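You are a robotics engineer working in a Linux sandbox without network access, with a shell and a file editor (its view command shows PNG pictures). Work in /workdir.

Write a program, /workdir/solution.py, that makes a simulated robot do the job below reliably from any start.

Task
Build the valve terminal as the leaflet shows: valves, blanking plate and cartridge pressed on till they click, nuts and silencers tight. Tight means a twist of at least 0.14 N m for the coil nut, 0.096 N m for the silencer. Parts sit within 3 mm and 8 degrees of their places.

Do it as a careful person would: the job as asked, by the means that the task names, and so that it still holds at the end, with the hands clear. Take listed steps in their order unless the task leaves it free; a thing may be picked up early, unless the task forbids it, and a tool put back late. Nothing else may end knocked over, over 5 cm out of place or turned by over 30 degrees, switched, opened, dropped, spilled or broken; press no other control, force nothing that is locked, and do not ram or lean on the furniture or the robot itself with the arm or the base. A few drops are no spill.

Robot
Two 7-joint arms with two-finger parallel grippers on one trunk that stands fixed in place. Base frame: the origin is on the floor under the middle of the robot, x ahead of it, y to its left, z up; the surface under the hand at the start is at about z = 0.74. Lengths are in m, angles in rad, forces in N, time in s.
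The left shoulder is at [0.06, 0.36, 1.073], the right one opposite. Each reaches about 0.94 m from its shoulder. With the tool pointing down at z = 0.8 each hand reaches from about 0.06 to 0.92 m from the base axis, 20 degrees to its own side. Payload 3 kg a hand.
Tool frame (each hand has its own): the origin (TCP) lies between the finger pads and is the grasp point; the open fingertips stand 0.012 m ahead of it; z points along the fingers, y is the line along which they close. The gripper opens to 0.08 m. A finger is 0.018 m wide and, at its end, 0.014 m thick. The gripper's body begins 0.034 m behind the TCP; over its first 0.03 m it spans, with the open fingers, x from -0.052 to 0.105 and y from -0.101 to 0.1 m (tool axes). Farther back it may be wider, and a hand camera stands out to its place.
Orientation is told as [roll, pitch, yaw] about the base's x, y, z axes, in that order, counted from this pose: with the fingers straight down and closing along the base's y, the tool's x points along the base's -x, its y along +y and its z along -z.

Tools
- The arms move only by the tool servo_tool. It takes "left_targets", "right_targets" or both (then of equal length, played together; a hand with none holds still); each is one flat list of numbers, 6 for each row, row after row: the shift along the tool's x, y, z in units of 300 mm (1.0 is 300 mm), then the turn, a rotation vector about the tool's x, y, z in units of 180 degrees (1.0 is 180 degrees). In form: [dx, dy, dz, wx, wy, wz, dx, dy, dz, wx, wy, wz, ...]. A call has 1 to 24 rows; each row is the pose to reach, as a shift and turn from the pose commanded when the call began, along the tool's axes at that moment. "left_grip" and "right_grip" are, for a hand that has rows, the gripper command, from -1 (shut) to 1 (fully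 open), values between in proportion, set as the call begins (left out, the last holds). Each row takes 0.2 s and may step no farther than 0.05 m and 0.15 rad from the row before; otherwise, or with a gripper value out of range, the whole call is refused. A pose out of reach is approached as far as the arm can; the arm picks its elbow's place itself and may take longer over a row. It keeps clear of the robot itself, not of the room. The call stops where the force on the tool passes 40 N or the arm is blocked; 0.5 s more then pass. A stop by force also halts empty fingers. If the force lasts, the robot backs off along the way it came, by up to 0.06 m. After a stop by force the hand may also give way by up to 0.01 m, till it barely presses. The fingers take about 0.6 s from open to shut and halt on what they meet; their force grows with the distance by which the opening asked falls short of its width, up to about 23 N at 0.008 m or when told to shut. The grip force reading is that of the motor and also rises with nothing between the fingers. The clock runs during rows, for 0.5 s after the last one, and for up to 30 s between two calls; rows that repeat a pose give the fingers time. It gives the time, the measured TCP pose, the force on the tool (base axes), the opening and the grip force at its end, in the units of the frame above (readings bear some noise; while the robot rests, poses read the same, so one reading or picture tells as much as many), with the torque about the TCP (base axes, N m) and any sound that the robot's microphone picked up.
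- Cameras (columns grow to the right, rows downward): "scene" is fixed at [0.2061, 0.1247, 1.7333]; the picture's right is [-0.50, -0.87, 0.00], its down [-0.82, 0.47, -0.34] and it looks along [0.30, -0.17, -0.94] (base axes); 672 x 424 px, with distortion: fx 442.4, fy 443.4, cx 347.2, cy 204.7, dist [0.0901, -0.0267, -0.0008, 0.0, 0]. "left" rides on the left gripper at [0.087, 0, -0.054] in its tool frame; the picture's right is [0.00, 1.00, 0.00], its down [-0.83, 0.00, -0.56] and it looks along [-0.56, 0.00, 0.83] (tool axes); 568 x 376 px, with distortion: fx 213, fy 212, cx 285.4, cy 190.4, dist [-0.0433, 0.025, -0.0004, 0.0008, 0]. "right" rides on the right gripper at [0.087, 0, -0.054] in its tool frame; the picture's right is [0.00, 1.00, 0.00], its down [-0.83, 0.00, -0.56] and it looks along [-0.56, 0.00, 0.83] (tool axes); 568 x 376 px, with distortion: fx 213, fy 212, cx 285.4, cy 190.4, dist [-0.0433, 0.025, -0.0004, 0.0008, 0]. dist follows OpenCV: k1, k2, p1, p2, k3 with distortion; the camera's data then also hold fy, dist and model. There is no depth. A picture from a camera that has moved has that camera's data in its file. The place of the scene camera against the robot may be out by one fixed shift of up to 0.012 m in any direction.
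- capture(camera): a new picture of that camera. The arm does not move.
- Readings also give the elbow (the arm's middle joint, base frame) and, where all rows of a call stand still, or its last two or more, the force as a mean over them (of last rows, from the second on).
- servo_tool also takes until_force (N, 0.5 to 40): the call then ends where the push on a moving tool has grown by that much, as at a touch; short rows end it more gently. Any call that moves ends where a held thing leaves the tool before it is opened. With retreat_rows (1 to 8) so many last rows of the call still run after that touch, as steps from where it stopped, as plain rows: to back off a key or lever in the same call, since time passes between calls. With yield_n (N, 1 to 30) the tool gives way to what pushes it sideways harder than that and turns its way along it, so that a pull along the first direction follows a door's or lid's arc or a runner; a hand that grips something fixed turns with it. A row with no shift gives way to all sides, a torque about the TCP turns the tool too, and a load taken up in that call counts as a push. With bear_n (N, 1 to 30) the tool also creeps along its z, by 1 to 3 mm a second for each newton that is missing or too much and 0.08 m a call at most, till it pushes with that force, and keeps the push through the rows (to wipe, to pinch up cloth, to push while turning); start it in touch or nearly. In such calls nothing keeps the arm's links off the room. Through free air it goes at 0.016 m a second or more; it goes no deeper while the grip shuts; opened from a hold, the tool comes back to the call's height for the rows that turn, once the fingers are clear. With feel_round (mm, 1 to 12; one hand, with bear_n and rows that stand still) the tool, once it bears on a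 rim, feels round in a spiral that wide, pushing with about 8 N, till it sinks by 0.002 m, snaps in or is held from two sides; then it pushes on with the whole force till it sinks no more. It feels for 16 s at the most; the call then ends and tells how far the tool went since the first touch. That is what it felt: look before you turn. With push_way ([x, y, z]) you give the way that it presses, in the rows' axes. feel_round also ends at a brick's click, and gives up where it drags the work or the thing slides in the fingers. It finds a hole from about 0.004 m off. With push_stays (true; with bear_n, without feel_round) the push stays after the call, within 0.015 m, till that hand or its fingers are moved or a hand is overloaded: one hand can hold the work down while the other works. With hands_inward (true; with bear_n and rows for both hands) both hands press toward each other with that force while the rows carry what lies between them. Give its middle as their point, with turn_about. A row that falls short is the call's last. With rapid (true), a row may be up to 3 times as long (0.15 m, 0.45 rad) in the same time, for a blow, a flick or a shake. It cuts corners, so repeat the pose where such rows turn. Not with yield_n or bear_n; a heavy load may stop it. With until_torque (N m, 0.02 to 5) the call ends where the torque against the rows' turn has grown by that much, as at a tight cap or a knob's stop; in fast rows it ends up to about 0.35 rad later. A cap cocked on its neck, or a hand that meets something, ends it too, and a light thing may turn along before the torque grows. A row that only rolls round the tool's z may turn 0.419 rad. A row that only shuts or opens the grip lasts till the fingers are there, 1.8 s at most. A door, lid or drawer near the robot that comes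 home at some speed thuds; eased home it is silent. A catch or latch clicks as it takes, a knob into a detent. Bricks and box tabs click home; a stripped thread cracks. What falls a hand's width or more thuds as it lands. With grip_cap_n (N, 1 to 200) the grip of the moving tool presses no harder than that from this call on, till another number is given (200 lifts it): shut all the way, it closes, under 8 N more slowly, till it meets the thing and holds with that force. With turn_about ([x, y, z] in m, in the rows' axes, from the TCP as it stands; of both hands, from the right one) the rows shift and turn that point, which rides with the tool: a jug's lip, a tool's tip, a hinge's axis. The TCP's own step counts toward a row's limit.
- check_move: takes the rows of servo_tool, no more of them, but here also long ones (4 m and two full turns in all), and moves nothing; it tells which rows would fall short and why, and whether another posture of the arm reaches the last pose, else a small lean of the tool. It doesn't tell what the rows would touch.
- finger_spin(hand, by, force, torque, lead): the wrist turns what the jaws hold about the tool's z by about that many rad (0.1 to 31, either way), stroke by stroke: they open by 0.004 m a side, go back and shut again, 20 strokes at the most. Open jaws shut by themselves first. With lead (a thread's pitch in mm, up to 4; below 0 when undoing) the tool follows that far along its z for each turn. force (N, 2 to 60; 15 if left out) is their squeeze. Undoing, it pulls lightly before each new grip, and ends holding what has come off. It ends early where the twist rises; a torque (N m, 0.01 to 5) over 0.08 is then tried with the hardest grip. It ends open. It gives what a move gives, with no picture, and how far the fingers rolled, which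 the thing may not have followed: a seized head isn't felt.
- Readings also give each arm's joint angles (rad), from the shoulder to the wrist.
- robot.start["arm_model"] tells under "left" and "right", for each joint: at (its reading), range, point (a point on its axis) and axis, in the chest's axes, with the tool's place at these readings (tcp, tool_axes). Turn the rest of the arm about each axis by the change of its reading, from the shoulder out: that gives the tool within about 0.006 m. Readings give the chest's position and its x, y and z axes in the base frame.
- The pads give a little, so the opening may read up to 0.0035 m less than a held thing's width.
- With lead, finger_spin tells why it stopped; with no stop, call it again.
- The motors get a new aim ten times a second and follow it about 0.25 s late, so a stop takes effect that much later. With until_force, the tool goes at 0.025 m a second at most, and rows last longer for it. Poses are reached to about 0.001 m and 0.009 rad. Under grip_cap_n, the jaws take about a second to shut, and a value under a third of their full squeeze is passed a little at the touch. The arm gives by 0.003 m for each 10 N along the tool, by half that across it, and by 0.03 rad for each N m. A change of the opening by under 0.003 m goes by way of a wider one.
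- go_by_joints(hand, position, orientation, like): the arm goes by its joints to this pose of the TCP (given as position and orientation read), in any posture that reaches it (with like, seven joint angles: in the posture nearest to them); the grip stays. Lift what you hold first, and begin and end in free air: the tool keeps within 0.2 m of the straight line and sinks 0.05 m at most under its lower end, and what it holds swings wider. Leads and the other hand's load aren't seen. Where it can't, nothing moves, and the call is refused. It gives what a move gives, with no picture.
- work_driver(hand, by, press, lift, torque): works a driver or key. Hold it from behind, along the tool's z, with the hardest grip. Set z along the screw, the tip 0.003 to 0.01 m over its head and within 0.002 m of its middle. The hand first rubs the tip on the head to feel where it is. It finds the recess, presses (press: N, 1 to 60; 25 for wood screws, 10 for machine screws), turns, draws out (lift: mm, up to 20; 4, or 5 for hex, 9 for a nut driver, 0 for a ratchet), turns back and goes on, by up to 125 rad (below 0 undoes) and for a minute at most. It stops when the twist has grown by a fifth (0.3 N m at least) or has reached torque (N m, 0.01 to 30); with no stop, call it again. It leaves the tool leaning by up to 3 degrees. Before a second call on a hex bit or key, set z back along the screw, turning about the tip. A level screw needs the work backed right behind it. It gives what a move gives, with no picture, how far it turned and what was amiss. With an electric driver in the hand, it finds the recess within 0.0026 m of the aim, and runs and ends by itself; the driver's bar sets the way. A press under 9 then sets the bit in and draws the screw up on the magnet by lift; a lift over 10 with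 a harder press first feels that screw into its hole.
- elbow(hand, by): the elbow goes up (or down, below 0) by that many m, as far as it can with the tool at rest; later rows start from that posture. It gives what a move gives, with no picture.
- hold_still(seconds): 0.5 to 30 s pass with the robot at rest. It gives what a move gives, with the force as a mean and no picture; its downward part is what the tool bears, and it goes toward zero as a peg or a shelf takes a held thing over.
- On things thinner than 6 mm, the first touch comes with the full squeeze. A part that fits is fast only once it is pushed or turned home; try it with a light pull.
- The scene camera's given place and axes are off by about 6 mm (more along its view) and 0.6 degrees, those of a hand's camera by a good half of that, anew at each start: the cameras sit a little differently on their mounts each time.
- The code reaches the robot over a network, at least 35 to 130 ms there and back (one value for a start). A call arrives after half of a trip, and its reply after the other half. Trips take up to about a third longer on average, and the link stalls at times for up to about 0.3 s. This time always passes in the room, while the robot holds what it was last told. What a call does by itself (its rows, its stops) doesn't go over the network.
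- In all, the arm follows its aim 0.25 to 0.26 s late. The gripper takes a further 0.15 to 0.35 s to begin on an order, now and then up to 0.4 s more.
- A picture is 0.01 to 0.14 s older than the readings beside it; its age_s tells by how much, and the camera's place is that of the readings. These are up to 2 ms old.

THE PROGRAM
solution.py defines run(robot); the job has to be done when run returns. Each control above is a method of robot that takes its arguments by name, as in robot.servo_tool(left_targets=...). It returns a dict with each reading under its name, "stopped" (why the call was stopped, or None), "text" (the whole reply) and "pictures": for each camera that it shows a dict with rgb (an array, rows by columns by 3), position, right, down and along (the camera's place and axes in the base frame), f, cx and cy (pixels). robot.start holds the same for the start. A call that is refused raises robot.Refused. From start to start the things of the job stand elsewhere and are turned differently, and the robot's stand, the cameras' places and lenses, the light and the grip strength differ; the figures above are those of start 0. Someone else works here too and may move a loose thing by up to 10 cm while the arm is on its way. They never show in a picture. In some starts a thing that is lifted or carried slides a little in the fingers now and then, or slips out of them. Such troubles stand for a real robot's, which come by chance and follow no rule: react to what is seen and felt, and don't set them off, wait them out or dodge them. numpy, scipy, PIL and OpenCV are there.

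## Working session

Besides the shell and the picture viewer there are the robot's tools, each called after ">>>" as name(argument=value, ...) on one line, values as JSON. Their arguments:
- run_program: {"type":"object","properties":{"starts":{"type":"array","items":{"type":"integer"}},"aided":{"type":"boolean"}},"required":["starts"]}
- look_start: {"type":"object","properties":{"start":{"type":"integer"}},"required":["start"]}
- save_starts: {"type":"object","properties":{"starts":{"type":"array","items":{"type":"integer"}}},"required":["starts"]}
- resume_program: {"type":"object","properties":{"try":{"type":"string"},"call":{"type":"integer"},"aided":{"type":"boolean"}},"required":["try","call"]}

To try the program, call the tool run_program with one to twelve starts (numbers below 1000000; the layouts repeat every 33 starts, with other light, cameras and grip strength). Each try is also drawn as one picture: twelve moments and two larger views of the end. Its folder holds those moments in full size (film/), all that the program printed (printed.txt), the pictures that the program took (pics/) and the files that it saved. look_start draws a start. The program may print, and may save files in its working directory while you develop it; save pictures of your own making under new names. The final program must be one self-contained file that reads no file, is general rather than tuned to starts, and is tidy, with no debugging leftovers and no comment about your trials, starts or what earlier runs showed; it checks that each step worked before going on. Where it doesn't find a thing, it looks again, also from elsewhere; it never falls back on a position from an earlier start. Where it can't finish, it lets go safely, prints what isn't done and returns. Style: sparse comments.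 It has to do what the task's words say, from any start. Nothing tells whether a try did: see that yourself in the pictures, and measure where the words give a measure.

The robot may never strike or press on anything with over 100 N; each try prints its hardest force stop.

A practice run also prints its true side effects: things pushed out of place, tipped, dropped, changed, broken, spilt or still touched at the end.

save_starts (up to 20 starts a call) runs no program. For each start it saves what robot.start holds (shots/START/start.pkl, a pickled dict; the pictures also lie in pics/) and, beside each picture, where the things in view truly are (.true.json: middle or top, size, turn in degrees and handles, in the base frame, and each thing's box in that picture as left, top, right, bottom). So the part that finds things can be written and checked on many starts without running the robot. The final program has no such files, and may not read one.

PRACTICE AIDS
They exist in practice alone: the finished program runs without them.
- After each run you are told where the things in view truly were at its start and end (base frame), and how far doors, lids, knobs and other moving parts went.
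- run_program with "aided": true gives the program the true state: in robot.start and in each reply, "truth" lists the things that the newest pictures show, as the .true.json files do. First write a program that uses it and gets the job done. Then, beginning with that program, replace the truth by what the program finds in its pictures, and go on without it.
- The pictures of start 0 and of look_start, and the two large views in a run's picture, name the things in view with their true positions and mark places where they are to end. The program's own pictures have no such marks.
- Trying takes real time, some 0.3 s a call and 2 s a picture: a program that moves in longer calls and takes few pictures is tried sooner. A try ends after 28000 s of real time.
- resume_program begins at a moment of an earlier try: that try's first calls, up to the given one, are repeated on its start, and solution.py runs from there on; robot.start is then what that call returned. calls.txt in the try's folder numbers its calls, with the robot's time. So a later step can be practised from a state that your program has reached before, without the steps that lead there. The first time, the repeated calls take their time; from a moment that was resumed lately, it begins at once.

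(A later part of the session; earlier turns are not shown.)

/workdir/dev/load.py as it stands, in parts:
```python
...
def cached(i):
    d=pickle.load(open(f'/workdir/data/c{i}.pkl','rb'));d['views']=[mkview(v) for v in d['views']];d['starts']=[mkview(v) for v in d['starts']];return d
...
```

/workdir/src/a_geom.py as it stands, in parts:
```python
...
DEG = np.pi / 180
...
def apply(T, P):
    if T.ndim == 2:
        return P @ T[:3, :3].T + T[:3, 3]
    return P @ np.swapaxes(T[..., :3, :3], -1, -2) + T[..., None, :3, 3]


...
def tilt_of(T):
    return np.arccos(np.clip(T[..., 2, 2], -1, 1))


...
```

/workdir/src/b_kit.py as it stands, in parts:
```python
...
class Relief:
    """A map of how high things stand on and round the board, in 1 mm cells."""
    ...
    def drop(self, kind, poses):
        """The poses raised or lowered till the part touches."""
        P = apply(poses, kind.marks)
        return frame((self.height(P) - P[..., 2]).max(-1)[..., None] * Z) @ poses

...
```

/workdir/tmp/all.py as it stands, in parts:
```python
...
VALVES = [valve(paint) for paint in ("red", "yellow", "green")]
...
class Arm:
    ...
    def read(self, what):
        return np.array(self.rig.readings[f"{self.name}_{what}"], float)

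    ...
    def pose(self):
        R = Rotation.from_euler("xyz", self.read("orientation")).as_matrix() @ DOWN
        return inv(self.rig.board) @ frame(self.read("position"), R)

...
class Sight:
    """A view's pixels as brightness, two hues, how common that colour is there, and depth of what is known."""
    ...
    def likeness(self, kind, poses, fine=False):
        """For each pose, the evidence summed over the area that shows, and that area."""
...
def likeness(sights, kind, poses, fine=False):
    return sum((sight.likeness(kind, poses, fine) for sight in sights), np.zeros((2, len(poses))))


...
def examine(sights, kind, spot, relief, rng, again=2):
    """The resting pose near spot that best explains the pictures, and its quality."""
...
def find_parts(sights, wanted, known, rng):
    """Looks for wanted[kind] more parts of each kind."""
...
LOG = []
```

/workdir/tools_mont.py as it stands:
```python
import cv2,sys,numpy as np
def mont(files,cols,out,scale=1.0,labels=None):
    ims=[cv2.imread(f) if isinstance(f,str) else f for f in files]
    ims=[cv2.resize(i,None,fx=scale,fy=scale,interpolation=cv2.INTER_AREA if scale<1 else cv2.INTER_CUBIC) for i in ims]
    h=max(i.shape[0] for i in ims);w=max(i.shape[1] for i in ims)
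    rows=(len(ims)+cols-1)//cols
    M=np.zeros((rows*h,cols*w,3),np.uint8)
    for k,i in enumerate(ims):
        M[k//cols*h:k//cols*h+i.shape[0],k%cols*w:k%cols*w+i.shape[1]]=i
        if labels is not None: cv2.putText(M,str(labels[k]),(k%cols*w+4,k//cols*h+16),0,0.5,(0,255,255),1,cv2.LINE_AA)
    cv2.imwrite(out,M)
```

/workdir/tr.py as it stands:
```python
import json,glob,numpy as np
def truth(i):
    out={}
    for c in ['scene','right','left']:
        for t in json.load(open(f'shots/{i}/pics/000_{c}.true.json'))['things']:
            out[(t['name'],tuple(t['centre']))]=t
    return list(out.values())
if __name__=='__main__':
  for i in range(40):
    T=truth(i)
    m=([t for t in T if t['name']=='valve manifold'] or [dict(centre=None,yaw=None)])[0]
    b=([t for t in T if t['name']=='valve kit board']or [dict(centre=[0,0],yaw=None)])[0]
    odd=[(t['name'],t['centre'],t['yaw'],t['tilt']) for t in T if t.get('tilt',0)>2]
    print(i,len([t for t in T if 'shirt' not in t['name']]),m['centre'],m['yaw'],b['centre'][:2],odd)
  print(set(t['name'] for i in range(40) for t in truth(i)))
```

```bash
cd /workdir && cat > dev/t_dbg.py <<'EOF'
exec(open('dev/load.py').read())
rng=np.random.default_rng(0)
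d=cached(1);V=[v for v,(tag,_) in zip(d['views'],d['tags']) if tag=='survey'];S=[Sight(v) for v in V];kind=VALVES[2]
F=find_parts(S,{VALVES[0]:1,VALVES[1]:1},[],rng);relief=Relief(F)
c=[p[1] for p in d['parts'] if p[0]=='green valve'][0]
q,pt=examine(S,kind,c,relief,rng);print(apply(pt,kind.core)*1000,likeness(S,kind,pt[None])[:,0]*1e3,likeness(S,kind,relief.drop(kind,pt[None]))[:,0]*1e3,likeness(S,kind,pt[None],True)[:,0]*1e3,(relief.drop(kind,pt[None])[0]-pt)[2,3])
oc=climb
def climb(*a):
    r=oc(*a);print('    %.2f t%.0f'%(r[0]*1e3,tilt_of(r[1])/DEG),(apply(r[1],kind.core)*1000).round(),end=';');return r
for s in range(3):
    LOG.clear()
    for x in S: x.keep=x.free.copy()
    G=find_parts(S,{kind:1},F,rng);print('\n',LOG[0][4]*1000,LOG[0][1],tilt_of(G[0].pose)/DEG)
    for x in S: x.free=x.keep
    print(likeness(S,kind,G[0].pose[None],True)[:,0]*1e3)
EOF
python dev/t_dbg.py
```

```text
[-201.727  288.432    8.706] [10.299  5.425] [10.017  5.424] [9.214 5.143] 0.0003977611342862609
    9.19 t0 [-201.  285.   12.];    9.82 t9 [-201.  285.   10.];    5.10 t105 [-202.  282.   19.];    5.57 t56 [-206.  285.   17.];    8.69 t93 [-201.  284.   11.];    8.35 t90 [-202.  289.   11.];    1.04 t123 [-192.  279.   25.];    9.82 t9 [-201.  285.   10.];    8.73 t93 [-200.  282.   11.];    8.93 t92 [-205.  289.   10.];
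 [-204.    282.      7.34] 0.8806443247557041 85.53102906494723
[9.331 4.543]
    8.80 t0 [-201.  284.   12.];    9.33 t14 [-201.  288.    9.];    4.62 t107 [-200.  282.   20.];    5.70 t63 [-201.  283.   18.];    9.07 t91 [-202.  278.   11.];    8.22 t87 [-204.  283.   11.];    3.30 t105 [-199.  277.   15.];    9.35 t0 [-202.  285.   12.];    9.89 t11 [-204.  290.    8.];    5.20 t104 [-201.  282.   19.];    6.37 t60 [-201.  290.   17.];    8.66 t88 [-201.  286.   11.];    8.75 t84 [-202.  286.   11.];    1.02 t119 [-190.  292.   22.];    9.89 t11 [-204.  290.    8.];    8.72 t88 [-202.  285.   11.];    8.75 t84 [-202.  286.   11.];
 [-204.    282.      7.34] 0.8052146869410095 13.01115037252326
[9.261 5.143]
    8.99 t0 [-201.  284.   12.];    9.60 t10 [-201.  285.   10.];    4.49 t88 [-199.  287.   18.];    6.91 t59 [-204.  288.   17.];    8.67 t99 [-201.  278.   12.];    8.53 t61 [-201.  282.   12.];    5.82 t116 [-202.  279.   19.];    9.63 t10 [-201.  285.   10.];    6.91 t59 [-204.  288.   17.];    8.71 t98 [-201.  280.   11.];    9.28 t67 [-199.  282.   13.];
 [-204.    282.      7.34] 0.7000231348367978 13.755927107233033
[8.164 5.233]
```

```bash
cd /workdir && cat dev/lib1.py | head -90; ls runs | tr '\n' ' '; ls runs/011* | head -20; cat runs/011*/printed.txt | cut -c1-220 | head -40
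```

```text
import numpy as np, cv2, pickle, time
from scipy.spatial.transform import Rotation as Rot
np.set_printoptions(precision=4,suppress=True,linewidth=160)
R0=np.diag([-1.,1.,-1.])
def rot(v): return Rot.from_rotvec(v).as_matrix()
def rv(R): return Rot.from_matrix(R).as_rotvec()
def rz(a): return rot([0,0,a])
def ry(a): return rot([0,a,0])
def rx(a): return rot([a,0,0])
def split(h,p,R):
    z=R[:,2];ax=np.cross([0,0,-1.],z);s=np.linalg.norm(ax)
    v=ax/max(s,1e-9)*np.arctan2(s,-z[2]);Q=rot(-v)@R@R0
    sg=1 if h=='right' else -1
    mid=np.arctan2(p[1]+sg*0.36,p[0]-0.06)+sg*np.pi/4
    return v,mid+(np.arctan2(Q[1,0],Q[0,0])-mid+np.pi)%(2*np.pi)-np.pi
class B:
    def __init__(s,robot):
        s.r=robot; s.last=dict(robot.start); s.log=[]
    def pose(s,h):
        return np.array(s.last[h+'_position']),Rot.from_euler('xyz',s.last[h+'_orientation']).as_matrix()@R0
    def call(s,name,**k):
        r=getattr(s.r,name)(**k)
        s.last.update(r)
        return r
    def show(s,h,r,tag=''):
        skip=('_joint','_elbow','chest','joints allow','left_' if h=='right' else 'right_')
        print(tag,'|',' | '.join(l for l in r['text'].split('\n') if not any(k in l for k in skip)).replace(h+'_',''))
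    def move(s,h,p,R=None,grip=None,step=0.04,astep=0.13,hold=0,fine=0,**k):
        p0,Ra=s.pose(h)
        if R is None: R=Ra
        p=np.array(p,float)
        v0,a0=split(h,p0,Ra);v1,a1=split(h,p,R)
        n=max(1,int(np.ceil(max(np.linalg.norm(p-p0)/step,(np.linalg.norm(v1-v0)+abs(a1-a0))/astep))))
        m=min(n,24-hold);rows=[]
        for i in list(range(1,m+1))+[m]*hold:
            t=i/n
            rows+=list(Ra.T@(p-p0)*t/0.3)+list(rv(Ra.T@rot(v0+(v1-v0)*t)@rz(a0+(a1-a0)*t)@R0)/np.pi)
        a={h+'_targets':[float(x) for x in rows]}
        if grip is not None: a[h+'_grip']=grip
        r=s.call('servo_tool',**a,**k)
        if r['stopped']: print('stopped',r['stopped']); return r
        if m<n: return s.move(h,p,R,None,step,astep,hold,fine,**k)
        if fine: return s.move(h,p,R,None,step,astep,1,fine-1,**k)
        return r
    def rel(s,h,d=(0,0,0),w=(0,0,0),n=1,hold=0,grip=None,**k):
        rows=[]
        for i in list(range(1,n+1))+[n]*hold: rows+=list(np.array(d)*i/n/0.3)+list(np.array(w)*i/n/np.pi)
        a={h+'_targets':[float(x) for x in rows]}
        if grip is not None: a[h+'_grip']=grip
        return s.call('servo_tool',**a,**k)
    def snap(s,h,tag=''):
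        r=s.call('capture',camera=h)
        s.log.append(dict(tag=tag,cam=h,pic=r['pictures'][h],truth=r.get('truth'),pose={a:s.pose(a) for a in('left','right')},width={a:s.last[a+'_width'] for a in('left','right')}))
        return r
    def save(s): pickle.dump(s.log,open('log.pkl','wb'))
CAMP=np.array([0.0868,0,-0.0529])
def tool(yaw=0,pitch=0,roll=0):
    return rz(np.radians(yaw))@ry(-np.radians(pitch))@rx(np.radians(roll))@R0
def view(b,h,target,dist,yaw,pitch,off=15,tag='',snap=True):
    R=tool(yaw,pitch)
    a=np.radians(34.2-off); d=R@np.array([-np.sin(a),0,np.cos(a)])
    p=np.array(target)-d*dist-R@CAMP
    b.move(h,p,R,hold=2)
    if snap: b.snap(h,tag)
def find(T,name): return [t for t in T if t['name']==name]
def gw(w): return w/0.04-1
M=np.array([0.691,0.01,0.786])
PARK={'left':[0.4,0.45,1.05],'right':[0.4,-0.45,1.05]}
def up(b,h,z=0.9): b.move(h,b.pose(h)[0]*[1,1,0]+[0,0,z])
def pick(b,h,c,yaw,z,w):
    b.move(h,[*c,0.9],tool(yaw),grip=gw(w)); b.move(h,[*c,z+0.02],tool(yaw)); b.move(h,[*c,z],tool(yaw),fine=1)
    b.show(h,b.rel(h,grip=-1,hold=3),'grip'); up(b,h,0.92)
def over(b,h,xy,z,yaw):
    b.move(h,[M[0]+xy[0],M[1]+xy[1],0.92],tool(yaw)); b.move(h,M+[*xy,z],tool(yaw),fine=2)
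def release(b,h,w):
    b.rel(h,grip=gw(w),hold=2); up(b,h,0.92)
def park(b,h): b.move(h,PARK[h],R0)
def _show(s,h,r,tag=''):
    skip=('_joint','_elbow','chest','joints allow','stops so far','left_' if h=='right' else 'right_')
    t=' | '.join(l for l in r['text'].split('\n') if not any(k in l for k in skip)).replace(h+'_','')
    for a,c in(('orientation','o'),('position','p'),('wrist_force','F'),('finger_force','ff'),('ft_torque','T'),('time_s','t'),('mean force','mF'),("the force on the tool changed by as much as was asked; the commanded pose now lies on the row's line, as far along as the tool got",'TOUCH')): t=t.replace(a,c)
    print(tag,'|',t)
B.show=_show
def near(b,name,xy):
    T=[t for t in b.snap('scene')['truth'] if t['name']==name]
    for t in T:
        if np.hypot(*(np.array(t['centre'][:2])-xy))<0.03: print('   TRUE',{k:v for k,v in t.items() if k not in('box','size')})
def dirn(a): return np.array([np.cos(np.radians(a)),np.sin(np.radians(a))])
002_start1 004_start4 005_start37 006_start70 007_start25 008_start58 009_start58 010_start58 011_start124 011_start157 011_start91 012_start190 012_start223 012_start256 012_start289 012_start322 012_start355 012_start388 012_start421 012_start454 012_start487 013_start0 013_start1 013_start18 013_start19 013_start2 013_start3 013_start30 013_start4 013_start5 013_start6 013_start7 013_start8 runs/011_start124:
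calls.txt
film
film.png
log.pkl
pics
printed.txt
solution.py

runs/011_start157:
calls.txt
film
film.png
log.pkl
pics
printed.txt
solution.py

runs/011_start91:
calls.txt
variant 1
grip | t: 10.5 | p: [0.5631, 0.0425, 0.7893] | o: [0.005, 0.005, 1.578] | F: [-1.3, 0.1, 0.5] | mF: [-0.39, 0.0, 0.11] | T: [0.0, 0.04, -0.02] | width: 0.0086 | ff: 30.0
bear t 22.7 z 0.8270 yaw -0.00 F [-6.8, -4.1, 18.6] Tz 0.02 w 0.0086    ['heard: snap']
grip | t: 32.4 | p: [0.5637, -0.1044, 0.7755] | o: [0.004, -0.007, 0.572] | F: [0.5, -0.6, 0.9] | mF: [-0.12, -0.12, 0.32] | T: [-0.01, 0.04, -0.01] | width: 0.0258 | ff: 29.8
grip | t: 53.3 | p: [0.613, -0.2214, 0.7623] | o: [0.0, 0.0, 1.566] | F: [-0.3, -0.1, -0.5] | mF: [0.06, -0.14, -0.29] | T: [0.0, 0.01, 0.03] | width: 0.0207 | ff: 29.9
touch t 62.5 z 0.8653 yaw 1.92 F [-0.8, 0.5, -0.1] Tz -0.02 w 0.0207   stopped in row 4 (right hand): the force on the tool changed []
bear t 64.2 z 0.8651 yaw 1.92 F [0.7, -0.6, 2.4] Tz 0.02 w 0.0207    []
   TRUE {'name': 'coil nut', 'centre': [0.721, -0.016, 0.857], 'yaw': 44.0, 'tilt': 1, 'foot_top_z': [0.851, 0.863]}
spin t 70.7 z 0.8627 yaw -1.40 F [1.6, -1.2, 1.4] Tz -0.01 w 0.0212 3.316 2 it has come off its thread and is still held ['heard: pop']
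   TRUE {'name': 'solenoid coil', 'centre': [0.725, -0.015, 0.826], 'yaw': -91.0, 'tilt': 0, 'foot_top_z': [0.81, 0.842]}
   TRUE {'name': 'coil nut', 'centre': [0.719, -0.015, 0.855], 'yaw': -125.0, 'tilt': 0, 'foot_top_z': [0.849, 0.861]}
over 0.15 t 82.1 z 0.8634 yaw 1.44 F [1.8, 1.9, 0.6] Tz 0.04 w 0.021    []
   held t 83.2 z 0.8633 yaw 1.44 F [0.6, 0.7, 0.0] Tz 0.02 w 0.021    []
over 0.20 t 87.8 z 0.8642 yaw 0.96 F [3.2, 0.2, 1.7] Tz 0.04 w 0.0207    []
   held t 88.9 z 0.8641 yaw 0.96 F [1.2, 0.4, 2.3] Tz -0.01 w 0.0207    []
over 0.30 t 93.8 z 0.8630 yaw 0.48 F [-0.3, 0.1, 0.1] Tz 0.05 w 0.021    []
   held t 94.8 z 0.8630 yaw 0.48 F [0.2, 0.6, 1.2] Tz -0.04 w 0.021    []
over 0.45 t 99.8 z 0.8630 yaw -0.00 F [0.5, -0.8, 0.6] Tz 0.04 w 0.0209    []
   held t 100.8 z 0.8629 yaw -0.00 F [0.0, -0.1, -0.9] Tz 0.0 w 0.0209    []
over 0.70 t 105.3 z 0.8631 yaw -0.48 F [2.3, 1.8, 0.2] Tz 0.04 w 0.0209    []
   held t 106.3 z 0.8631 yaw -0.48 F [1.4, 2.2, -0.3] Tz 0.03 w 0.0209    []
   TRUE {'name': 'solenoid coil', 'centre': [0.725, -0.015, 0.827], 'yaw': -91.0, 'tilt': 0, 'foot_top_z': [0.811, 0.843]}
   TRUE {'name': 'coil nut', 'centre': [0.719, -0.015, 0.856], 'yaw': 97.0, 'tilt': 0, 'foot_top_z': [0.849, 0.862]}
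grip | t: 116.2 | p: [0.5997, -0.0292, 0.7873] | o: [-0.007, -0.002, -0.002] | F: [-0.2, -0.1, 0.3] | mF: [-0.02, 0.08, 0.14] | T: [0.01, 0.0, -0.01] | width: 0.0133 | ff: 30.2
touch t 126.2 z 0.8210 yaw 1.92 F [1.4, -0.1, -0.2] Tz 0.0 w 0.0133   stopped in row 6 (right hand): the force on the tool changed []
bear t 127.9 z 0.8210 yaw 1.91 F [2.0, 0.8, 2.8] Tz 0.0 w 0.0132    []
   TRUE {'name': 'silencer', 'centre': [0.658, 0.072, 0.8], 'yaw': 163.0, 'tilt': 0, 'foot_top_z': [0.782, 0.819]}
  turn t 131.5 z 0.8207 yaw -1.58 F [1.3, -0.5, 5.2] Tz 0.02 w 0.0132    []
  back t 134.8 z 0.8177 yaw 1.92 F [0.3, -0.4, -0.2] Tz -0.02 w 0.0226    []
  turn t 139.0 z 0.8177 yaw -1.59 F [1.2, 4.6, 1.8] Tz -0.01 w 0.0145    []
  back t 142.4 z 0.8170 yaw 1.94 F [-0.4, 0.1, 0.4] Tz 0.0 w 0.0233    []
  turn t 146.3 z 0.8169 yaw -1.57 F [-1.4, 2.9, 0.3] Tz 0.03 w 0.0142    []
  back t 149.3 z 0.8166 yaw 1.95 F [-0.4, -0.6, -0.6] Tz -0.01 w 0.0234    []
  turn t 152.8 z 0.8161 yaw -1.57 F [1.8, 3.5, 0.4] Tz -0.01 w 0.0143    []
  back t 156.6 z 0.8158 yaw 1.97 F [0.8, 0.1, -0.4] Tz -0.01 w 0.0225    []
  turn t 160.6 z 0.8165 yaw -1.55 F [0.1, 1.6, 3.7] Tz -0.02 w 0.0141    []
  back t 164.3 z 0.8143 yaw 1.98 F [-0.4, 0.0, 0.0] Tz 0.0 w 0.0231    []
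  turn t 166.3 z 0.8153 yaw 0.85 F [0.3, -2.0, 3.2] Tz 0.03 w 0.0146   stopped in row 7 (right hand): the torque grew by the amount []
   TRUE {'name': 'silencer', 'centre': [0.658, 0.072, 0.798], 'yaw': 166.0, 'tilt': 0, 'foot_top_z': [0.779, 0.816]}
over 0.10 t 171.8 z 0.8140 yaw 1.90 F [0.7, 0.4, 0.0] Tz -0.04 w 0.015   stopped in row 3 (right hand): the torque grew by the amount []
```

```bash
cd /workdir && sed -n '/^def run/,$p' runs/012_start190/solution.py | cut -c1-260; cat runs/012_start190/printed.txt | cut -c1-200 | head -36; cat runs/012_start190/exp.txt 2>/dev/null| cut -c1-200 | head -30
```

```text
def run(robot):
    b=B(robot); park(b,'left'); h='right'
    seed=int(robot.start['pictures']['scene']['rgb'].astype(int).sum());rng=np.random.default_rng(seed)
    var=seed%3
    out=open('exp.txt','w')
    def P(*a): print(*a,file=out,flush=True)
    b.show=lambda h,r,t:short(r,t)
    P('variant',var)
    def heard(r): return ' '.join(l for l in r['text'].split('\n') if 'heard' in l)
    def short(r,tag):
        p,R=b.pose(h)
        P(tag,'t',r['time_s'],'p',np.round((p-M)*1000,1),'yaw %.2f'%r[h+'_orientation'][2],'F',r.get(h+'_mean force',r[h+'_wrist_force']),'T',r[h+'_ft_torque'],'w',r[h+'_width'],'ff',r[h+'_finger_force'],(r['stopped'] or '')[15:50],heard(r));return r
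    def tr(names,xy):
        for t in b.snap(h)['truth']:
            if t['name'] in names and np.hypot(*(np.array(t['centre'][:2])-M[:2]-xy))<0.015: P('   TRUE',t['name'],np.round((t['centre']-M)*1000),t['yaw'],t['tilt'])
    def world(d,n=1,**k): return b.rel(h,b.pose(h)[1].T@np.array(d,float),n=n,**k)
    def insert(xy,z,yaw,offs,f=15,ok=None):
        b.move(h,[M[0]+xy[0],M[1]+xy[1],0.92],tool(yaw))
        a=rng.uniform(0,360)
        for o in offs:
            b.move(h,M+[*(xy+dirn(a)*o*1e-3),z],tool(yaw),fine=1)
            r1=short(b.rel(h,[0,0,0.016],n=8,until_force=4),' touch off %.1f dir %d'%(o,a))
            r=short(b.rel(h,hold=7,bear_n=f),'  bear')
            if 'snap' in heard(r)+heard(r1) or (ok and b.pose(h)[0][2]-M[2]<ok): return
            world([0,0,0.008])
    def screw(xy,w,z,lead,tq,y0,a,mode,zmin=0):
        c=b.pose(h)[0].copy();n=int(np.ceil(a/0.4))
        for s in range(11):
            rows=[0]*6
            for i in list(range(1,n+1))+[n]: rows+=[0,0,(0.0005+lead*1e-3*a/6.283*i/n)/0.3 if c[2]>zmin else 0,0,0,a*i/n/np.pi]
            k={}
            if mode==1: k['yield_n']=2
            r=short(b.call('servo_tool',right_targets=rows,right_grip=-1,until_torque=tq,**k),'  turn')
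            if r['stopped']: break
            c[:2]=b.pose(h)[0][:2] if mode==1 else c[:2]+np.array(r[h+'_wrist_force'][:2])*0.00006
            c[2]=max(zmin,c[2]-lead*1e-3*a/6.283)
            p,R=b.pose(h);d=R.T@(c-p);rows=[0]*6
            for i in range(1,n+1): rows+=[*(d*i/n/0.3),0,0,-a*i/n/np.pi]
            try: short(b.call('servo_tool',right_targets=rows,right_grip=gw(w)),'  back')
            except robot.Refused as e:
                P(e);b.rel(h,grip=gw(w));b.move(h,c,tool(y0))
        b.rel(h,grip=gw(w),hold=1)
        b.move(h,c,tool(15))
        rows=[0]*6
        for i in range(1,11): rows+=[0,0,0,0,0,0.05*i/np.pi]
        short(b.call('servo_tool',right_targets=rows,right_grip=-1),'  slip')
        b.rel(h,grip=gw(w),hold=1)
    G=np.array([0.028,-0.025])
    if var<2:
        pick(b,h,[0.563,0.036]+0.006*dirn(90),90,0.790,0.03)
        insert(G,0.042+0.011,0,(3,2,1.2,0));b.rel(h,grip=gw(0.022),hold=1);tr(['green valve'],G)
        if var==0:
            for d in ([1,0,0],[0,1,0],[0,0,1]):
                b.move(h,M+[*G,0.058],tool(0 if d[0]==0 else 90),fine=1);short(b.rel(h,grip=-1,hold=2),'grip')
                for i in range(7):
                    r=short(world(np.array(d)*(0.0012 if d[2] else 0.0007),hold=2),'  push%s'%d)
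                    if 'pop' in heard(r): break
                b.move(h,M+[*G,0.058],None);short(b.rel(h,hold=6,bear_n=15),'  repress');b.rel(h,grip=gw(0.022),hold=1)
            tr(['green valve'],G)
        up(b,h,0.92)
        pick(b,h,np.array((0.57,-0.101))-0.007*dirn(33),33,0.776,0.042);o=rng.uniform(0,2);over(b,h,G+o*1e-3*dirn(rng.uniform(0,360)),0.028+0.069,0)
        short(b.rel(h,[0,0,0.05],n=20,until_force=5),'coil off %.1f'%o); release(b,h,0.036)
        pick(b,h,[0.613,-0.223],90,0.762,0.032);o=rng.uniform(0,1.5);over(b,h,G+o*1e-3*dirn(rng.uniform(0,360)),0.014+0.069,215)
        short(b.rel(h,[0,0,0.012],n=10,until_force=3),'nut off %.1f'%o);tr(['coil nut','green valve'],G)
        mode=int(rng.integers(2));P('mode',mode)
        screw(G,0.03,0,1.1,0.12,215,4.8,mode)
        tr(['coil nut','solenoid coil','green valve'],G)
        short(b.rel(h,grip=-1,hold=1),'grip');short(b.rel(h,hold=7,bear_n=20),'  repress')
        release(b,h,0.035)
    else:
        pick(b,h,[0.52,-0.155],0,0.748+0.032,0.035); insert(np.array([-0.033,0]),0.032+0.004,0,(3,2,1.2,0)); release(b,h,0.03); tr(['supply cartridge'],[-0.033,0])
        S=np.array([-0.033,-0.062])
        pick(b,h,[0.6,-0.029],0,0.748+0.041,0.035); insert(S,0.041+0.004,215,(3,2,1.2,0),4,0.039);tr(['silencer'],S)
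        mode=int(rng.integers(2));P('mode',mode)
        screw(S,0.023,0,1.0,0.08,215,4.8,mode,0.8225);tr(['silencer'],S)
        b.move(h,M+[*S,0.024],tool(15));rows=[0]*6
        for i in range(1,11): rows+=[0,0,0,0,0,0.05*i/np.pi]
        short(b.call('servo_tool',right_targets=rows,right_grip=-1),'  deep slip');release(b,h,0.03);tr(['silencer'],S)
variant 0
grip t 10.7 p [-127.7   31.6    3.4] yaw 1.57 F [-0.66, -0.15, 0.19] T [0.0, -0.01, 0.02] w 0.0086 ff 22.7  
 touch off 3.0 dir 6 t 19.2 p [ 31.4 -23.5  48.2] yaw -0.01 F [0.0, 0.1, 0.1] T [0.0, 0.03, -0.01] w 0.0086 ff 22.8 6 (right hand): the force on the to 
  bear t 21.4 p [ 33.1 -23.1  47.9] yaw -0.01 F [-2.28, -1.86, 12.22] T [-0.12, 0.07, 0.0] w 0.0086 ff 22.8  
 touch off 2.0 dir 6 t 25.6 p [ 29.9 -24.8  46.1] yaw -0.01 F [-0.1, 0.0, 0.2] T [0.02, 0.03, -0.03] w 0.0086 ff 22.8 5 (right hand): the force on the to 
  bear t 27.8 p [ 30.4 -24.7  41.3] yaw -0.01 F [-4.68, -0.73, 10.71] T [0.0, 0.04, -0.02] w 0.0086 ff 23.3  
 touch off 1.2 dir 6 t 32.7 p [ 29.4 -24.7  41.4] yaw -0.01 F [1.2, -0.7, 1.1] T [0.01, 0.0, 0.01] w 0.0086 ff 22.9 8 (right hand): the force on the to 
  bear t 34.9 p [ 29.7 -24.4  40.9] yaw -0.01 F [-2.56, -1.5, 12.25] T [-0.06, -0.06, 0.01] w 0.0086 ff 22.5  
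 touch off 0.0 dir 6 t 39.7 p [ 28.5 -24.4  41.4] yaw 0.00 F [0.4, -0.8, 1.6] T [0.01, -0.04, 0.0] w 0.0086 ff 23.4 8 (right hand): the force on the to 
  bear t 41.9 p [ 27.7 -24.7  40.2] yaw 0.00 F [-7.36, -5.57, 12.32] T [-0.01, -0.14, -0.04] w 0.0086 ff 23.5  heard: snap
   TRUE green valve [ 22. -25.  33.] -89.0 0
grip t 50.0 p [ 28.3 -25.2  58.4] yaw 1.56 F [0.03, 0.09, -0.11] T [0.0, 0.0, 0.03] w 0.0082 ff 22.8  
  push[1, 0, 0] t 51.2 p [ 28.8 -25.3  58.9] yaw 1.56 F [-1.13, 0.56, 0.25] T [0.0, 0.07, 0.04] w 0.0082 ff 23.0  
  push[1, 0, 0] t 52.4 p [ 29.3 -25.4  58.8] yaw 1.56 F [-2.11, 0.32, 0.04] T [0.02, 0.11, 0.02] w 0.0082 ff 23.1  
  push[1, 0, 0] t 53.6 p [ 29.9 -25.   58.2] yaw 1.56 F [-3.05, -0.72, -0.15] T [-0.03, 0.14, 0.01] w 0.0083 ff 23.1  
  push[1, 0, 0] t 54.8 p [ 30.  -25.1  58.2] yaw 1.56 F [-3.47, -0.01, 0.28] T [0.02, 0.19, 0.07] w 0.0082 ff 23.0  
  push[1, 0, 0] t 56.0 p [ 30.6 -25.2  58.4] yaw 1.57 F [-4.98, -0.15, -0.13] T [0.03, 0.2, -0.02] w 0.0083 ff 23.1  
  push[1, 0, 0] t 57.1 p [ 30.9 -25.1  58.4] yaw 1.57 F [-5.95, 0.27, -0.01] T [0.01, 0.28, 0.01] w 0.0081 ff 22.8  
  push[1, 0, 0] t 58.3 p [ 31.  -25.2  58.4] yaw 1.57 F [-5.78, 0.18, -0.12] T [0.02, 0.3, 0.02] w 0.0081 ff 23.2  
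  repress t 61.1 p [ 28.3 -24.6  55.3] yaw 1.57 F [-10.66, -3.01, 12.47] T [-0.01, 0.13, 0.03] w 0.008 ff 23.0  heard: snap
grip t 69.1 p [ 28.1 -24.9  57.4] yaw 0.00 F [0.23, 1.14, -0.14] T [0.06, -0.03, -0.01] w 0.0082 ff 22.6  
  push[0, 1, 0] t 70.3 p [ 28.1 -24.9  57.4] yaw 0.00 F [0.4, 2.11, 0.0] T [0.06, -0.01, 0.03] w 0.0082 ff 23.1  
  push[0, 1, 0] t 71.5 p [ 28.1 -24.9  57.4] yaw 0.00 F [-3.32, 0.69, 0.68] T [0.07, 0.02, -0.01] w 0.0082 ff 23.2  
  push[0, 1, 0] t 72.7 p [ 28.1 -24.9  57.4] yaw 0.00 F [-3.34, 0.93, 0.41] T [0.01, -0.02, -0.02] w 0.0082 ff 23.2  
  push[0, 1, 0] t 73.9 p [ 28.1 -24.8  57.4] yaw 0.00 F [-2.23, -1.22, 0.47] T [0.04, 0.04, -0.02] w 0.0082 ff 22.4  
  push[0, 1, 0] t 75.1 p [ 28.2 -24.8  57.4] yaw 0.00 F [-4.21, -3.86, 1.02] T [0.05, 0.01, 0.0] w 0.0082 ff 23.3  
  push[0, 1, 0] t 76.2 p [ 29.4 -23.1  58.8] yaw 0.00 F [-0.25, -2.6, 1.76] T [-0.13, 0.01, -0.01] w 0.0083 ff 23.1  heard: pop
  repress t 79.0 p [ 28.8 -24.7  55.5] yaw 0.00 F [-2.03, -4.49, 11.94] T [-0.08, 0.03, -0.02] w 0.0083 ff 23.4  heard: snap
grip t 84.2 p [ 28.3 -24.6  57.4] yaw 0.00 F [-0.05, -0.11, 0.12] T [0.0, -0.01, 0.0] w 0.0083 ff 22.5  
  push[0, 0, 1] t 85.4 p [ 28.3 -24.6  57.4] yaw 0.00 F [0.39, 0.34, -2.12] T [0.03, -0.02, 0.01] w 0.0083 ff 22.7  
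```

```bash
cd /workdir && grep -h -i "refus\|row [0-9]* \(steps\|turns\|is\)" runs/012*/exp.txt | cut -c1-200 | head -3; python - <<'EOF'
import pickle,numpy as np
from tr import truth
man=pickle.load(open('dev/man.pkl','rb'));out={}
for i in range(40):
    T=truth(i)
    try: T=T+pickle.load(open(f'data/{i}.pkl','rb'))['things']
    except Exception: pass
    for t in T:
        if 'leaflet' in t['name']:
            c=(np.array(t['centre'][:2])-man[i%33][:2])*1000;a=np.radians(t['yaw']+90)
            xs=[c[0]-t['size'][1]*500*np.cos(a)+s*210*np.sin(a) for s in (-1,1)]
            out[i%33]=(c.round().tolist(),t['yaw']+90,round(min(xs)),t['size'])
for k,v in out.items(): print(k,v)
EOF
```

```text
0 ([264.0, -20.0], 2.0, 160, [0.42, 0.193, 0.265])
1 ([293.0, -23.0], -9.0, 165, [0.42, 0.193, 0.265])
3 ([279.0, 77.0], 0.0, 182, [0.42, 0.193, 0.265])
4 ([266.0, 14.0], 0.0, 170, [0.42, 0.193, 0.265])
5 ([296.0, -13.0], 4.0, 185, [0.42, 0.193, 0.265])
6 ([287.0, -14.0], -7.0, 166, [0.42, 0.193, 0.265])
7 ([280.0, -14.0], 10.0, 148, [0.42, 0.193, 0.265])
8 ([299.0, -4.0], -1.0, 199, [0.42, 0.193, 0.265])
19 ([282.0, 26.0], 1.0, 182, [0.42, 0.193, 0.265])
```

```bash
cd /workdir; ls; wc -l src/*.py; cat src/a_geom.py
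```

```text
data
dev
pics
runs
shots
solution.py
src
start0
tmp
tools_mont.py
tr.py
  163 src/a_geom.py
  163 src/b_kit.py
  124 src/c_arm.py
  121 src/d_camera.py
   85 src/e_board.py
  185 src/f_find.py
  841 total
import re

import cv2
import numpy as np
from scipy.ndimage import gaussian_filter, grey_opening
from scipy.spatial import ConvexHull
from scipy.spatial.transform import Rotation

MM = 0.001
DEG = np.pi / 180
X, Y, Z = np.eye(3)
DOWN = np.diag([-1.0, 1.0, -1.0])
SIDE = {"left": 1, "right": -1}
norm = np.linalg.norm


# ---------------------------------------------------------------- geometry

def rot(v):
    return Rotation.from_rotvec(np.reshape(v, (-1, 3))).as_matrix().reshape(np.shape(v) + (3,))


def rotvec(R):
    return Rotation.from_matrix(R.reshape(-1, 3, 3)).as_rotvec().reshape(R.shape[:-1])


def unit(v):
    return v / np.maximum(norm(v, axis=-1, keepdims=True), 1e-12)


def wrap(a):
    return (a + np.pi) % (2 * np.pi) - np.pi


def swing(a, b):
    """Rotation vector of the shortest turn from direction a to direction b."""
    axis = np.cross(a, b)
    return unit(axis) * np.arctan2(norm(axis, axis=-1), np.sum(a * b, axis=-1))[..., None]


def frame(p=(0, 0, 0), R=np.eye(3)):
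    p, R = np.asarray(p, float), np.asarray(R, float)
    T = np.zeros(np.broadcast_shapes(p.shape[:-1], R.shape[:-2]) + (4, 4))
    T[..., :3, :3], T[..., :3, 3], T[..., 3, 3] = R, p, 1
    return T


def inv(T):
    return np.linalg.inv(T)


def apply(T, P):
    if T.ndim == 2:
        return P @ T[:3, :3].T + T[:3, 3]
    return P @ np.swapaxes(T[..., :3, :3], -1, -2) + T[..., None, :3, 3]


def nudge(T, d, about=(0, 0, 0)):
    """T shifted by d[:3] and turned by d[3:] round its own point `about`, both in the outer axes."""
    c = apply(T, np.reshape(about, (1, 3)))[..., 0, :]
    return frame(c + d[..., :3], rot(d[..., 3:])) @ frame(-c) @ T


def shifted(T, d):
    return frame(d) @ T


def tilt_of(T):
    return np.arccos(np.clip(T[..., 2, 2], -1, 1))


class Solid:
    """A convex piece with one paint."""

    def __init__(self, corners, paint=None):
        hull = ConvexHull(corners)
        self.paint, self.corners = paint, corners[hull.vertices]
        self.triangles, self.facing = corners[hull.simplices], hull.equations[:, :3]
        _, first = np.unique(np.round(hull.equations, 5) + 0.0, axis=0, return_index=True)
        self.planes = hull.equations[first]
        self.edges = [(*corners[np.delete(hull.simplices[i], k)], self.facing[i], self.facing[j])
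                      for i, near in enumerate(hull.neighbors) for k, j in enumerate(near)
                      if i < j and self.facing[i] @ self.facing[j] < 0.9999]

    def gap(self, P):
        return (P @ self.planes[:, :3].T + self.planes[:, 3]).max(-1)

    def entry(self, eye, D):
        """Where the rays eye + t D enter the solid: t (inf for a miss) and the face's number."""
        slope = D @ self.planes[:, :3].T
        slope[np.abs(slope) < 1e-12] = 1e-12
        t = -(self.planes[:, :3] @ eye + self.planes[:, 3]) / slope
        front = np.where(slope < 0, t, -np.inf)
        near, far = front.max(-1), np.where(slope > 0, t, np.inf).min(-1)
        return np.where((near < far) & (near > 0), near, np.inf), front.argmax(-1)


def box(xs, ys, zs, paint=None):
    return Solid(np.array([(x, y, z) for x in xs for y in ys for z in zs]) * MM, paint)


def turned(profile, paint=None, at=(0, 0), sides=20):
    """A solid of revolution from (height, radius) pairs."""
    a = (np.arange(sides) + 0.5) * 2 * np.pi / sides
    ring = np.c_[np.cos(a), np.sin(a)] / np.cos(np.pi / sides) ** 0.67
    return Solid(np.vstack([np.c_[at + r * ring, np.full(sides, z)] for z, r in profile]) * MM, paint)


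def lookup(image, uv):
    """The nearest pixels of an image; the border continues outward."""
    u = np.clip(uv[..., 0] + 0.5, 0, image.shape[1] - 1).astype(np.intp)
    v = np.clip(uv[..., 1] + 0.5, 0, image.shape[0] - 1).astype(np.intp)
    return image[v, u]


def along(a, b, step):
    n = max(1, round(norm(b - a) / step))
    return a + (b - a) * ((np.arange(n) + 0.5) / n)[:, None]


class Shape:
    """A union of solids, with points on its edges and on its skin."""

    def __init__(self, solids, step=2 * MM):
        self.solids = solids
        self.corners = np.vstack([s.corners for s in solids])
        self.middle = (self.corners.min(0) + self.corners.max(0)) / 2
        self.radius = norm(self.corners - self.middle, axis=1).max()
        rows = np.array([(p, unit(b - a), n, m) for s in solids for a, b, n, m in s.edges for p in along(a, b, step)])
        self.edge = rows[self.gap(rows[:, 0]) > -0.05 * MM]

    def gap(self, P):
        return np.min([s.gap(P) for s in self.solids], axis=0)

    def skin(self, step):
        """Patches of the outside, about step wide: their middles, normals, areas and solids."""
        rows, rng = [], np.random.default_rng(0)
        for k, solid in enumerate(self.solids):
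            a, b, c = solid.triangles.transpose(1, 0, 2)
            areas = np.cumsum(norm(np.cross(b - a, c - a), axis=1) / 2)
            i = np.searchsorted(areas, (np.arange(3000) + 0.5) / 3000 * areas[-1])
            P = np.einsum("nk,nkd->nd", rng.dirichlet(np.ones(3), len(i)), solid.triangles[i])
            bare = np.c_[P, solid.facing[i] * step][self.gap(P + solid.facing[i] * 0.02 * MM) > 0]
            share = areas[-1] / len(i)
            count = max(4, round(len(bare) * share / step ** 2))
            _, patch, middles = cv2.kmeans(np.float32(bare), count, None, (cv2.TERM_CRITERIA_MAX_ITER, 12, 0), 1, cv2.KMEANS_PP_CENTERS)
            rows.append((middles[:, :3], unit(middles[:, 3:]), np.bincount(patch.ravel()) * share, np.full(count, k)))
        return [np.concatenate(column) for column in zip(*rows)]

    def hides(self, eye, P):
        D = P - eye
        reach = 1 - 0.6 * MM / norm(D, axis=-1)
        return np.any([s.entry(eye, D)[0] < reach for s in self.solids], axis=0)

    def outline(self, eye):
        """Points and tangents of the contours and sharp creases seen from eye."""
        P, T, n, m = self.edge.transpose(1, 0, 2)
        look = unit(eye - P)
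        a, b = np.sum(n * look, 1), np.sum(m * look, 1)
        keep = (a * b < 0) | ((np.minimum(a, b) > 0.15) & (np.sum(n * m, 1) < 0.5))
        P, T = P[keep], T[keep]
        seen = ~self.hides(eye, P)
        return P[seen], T[seen]
```

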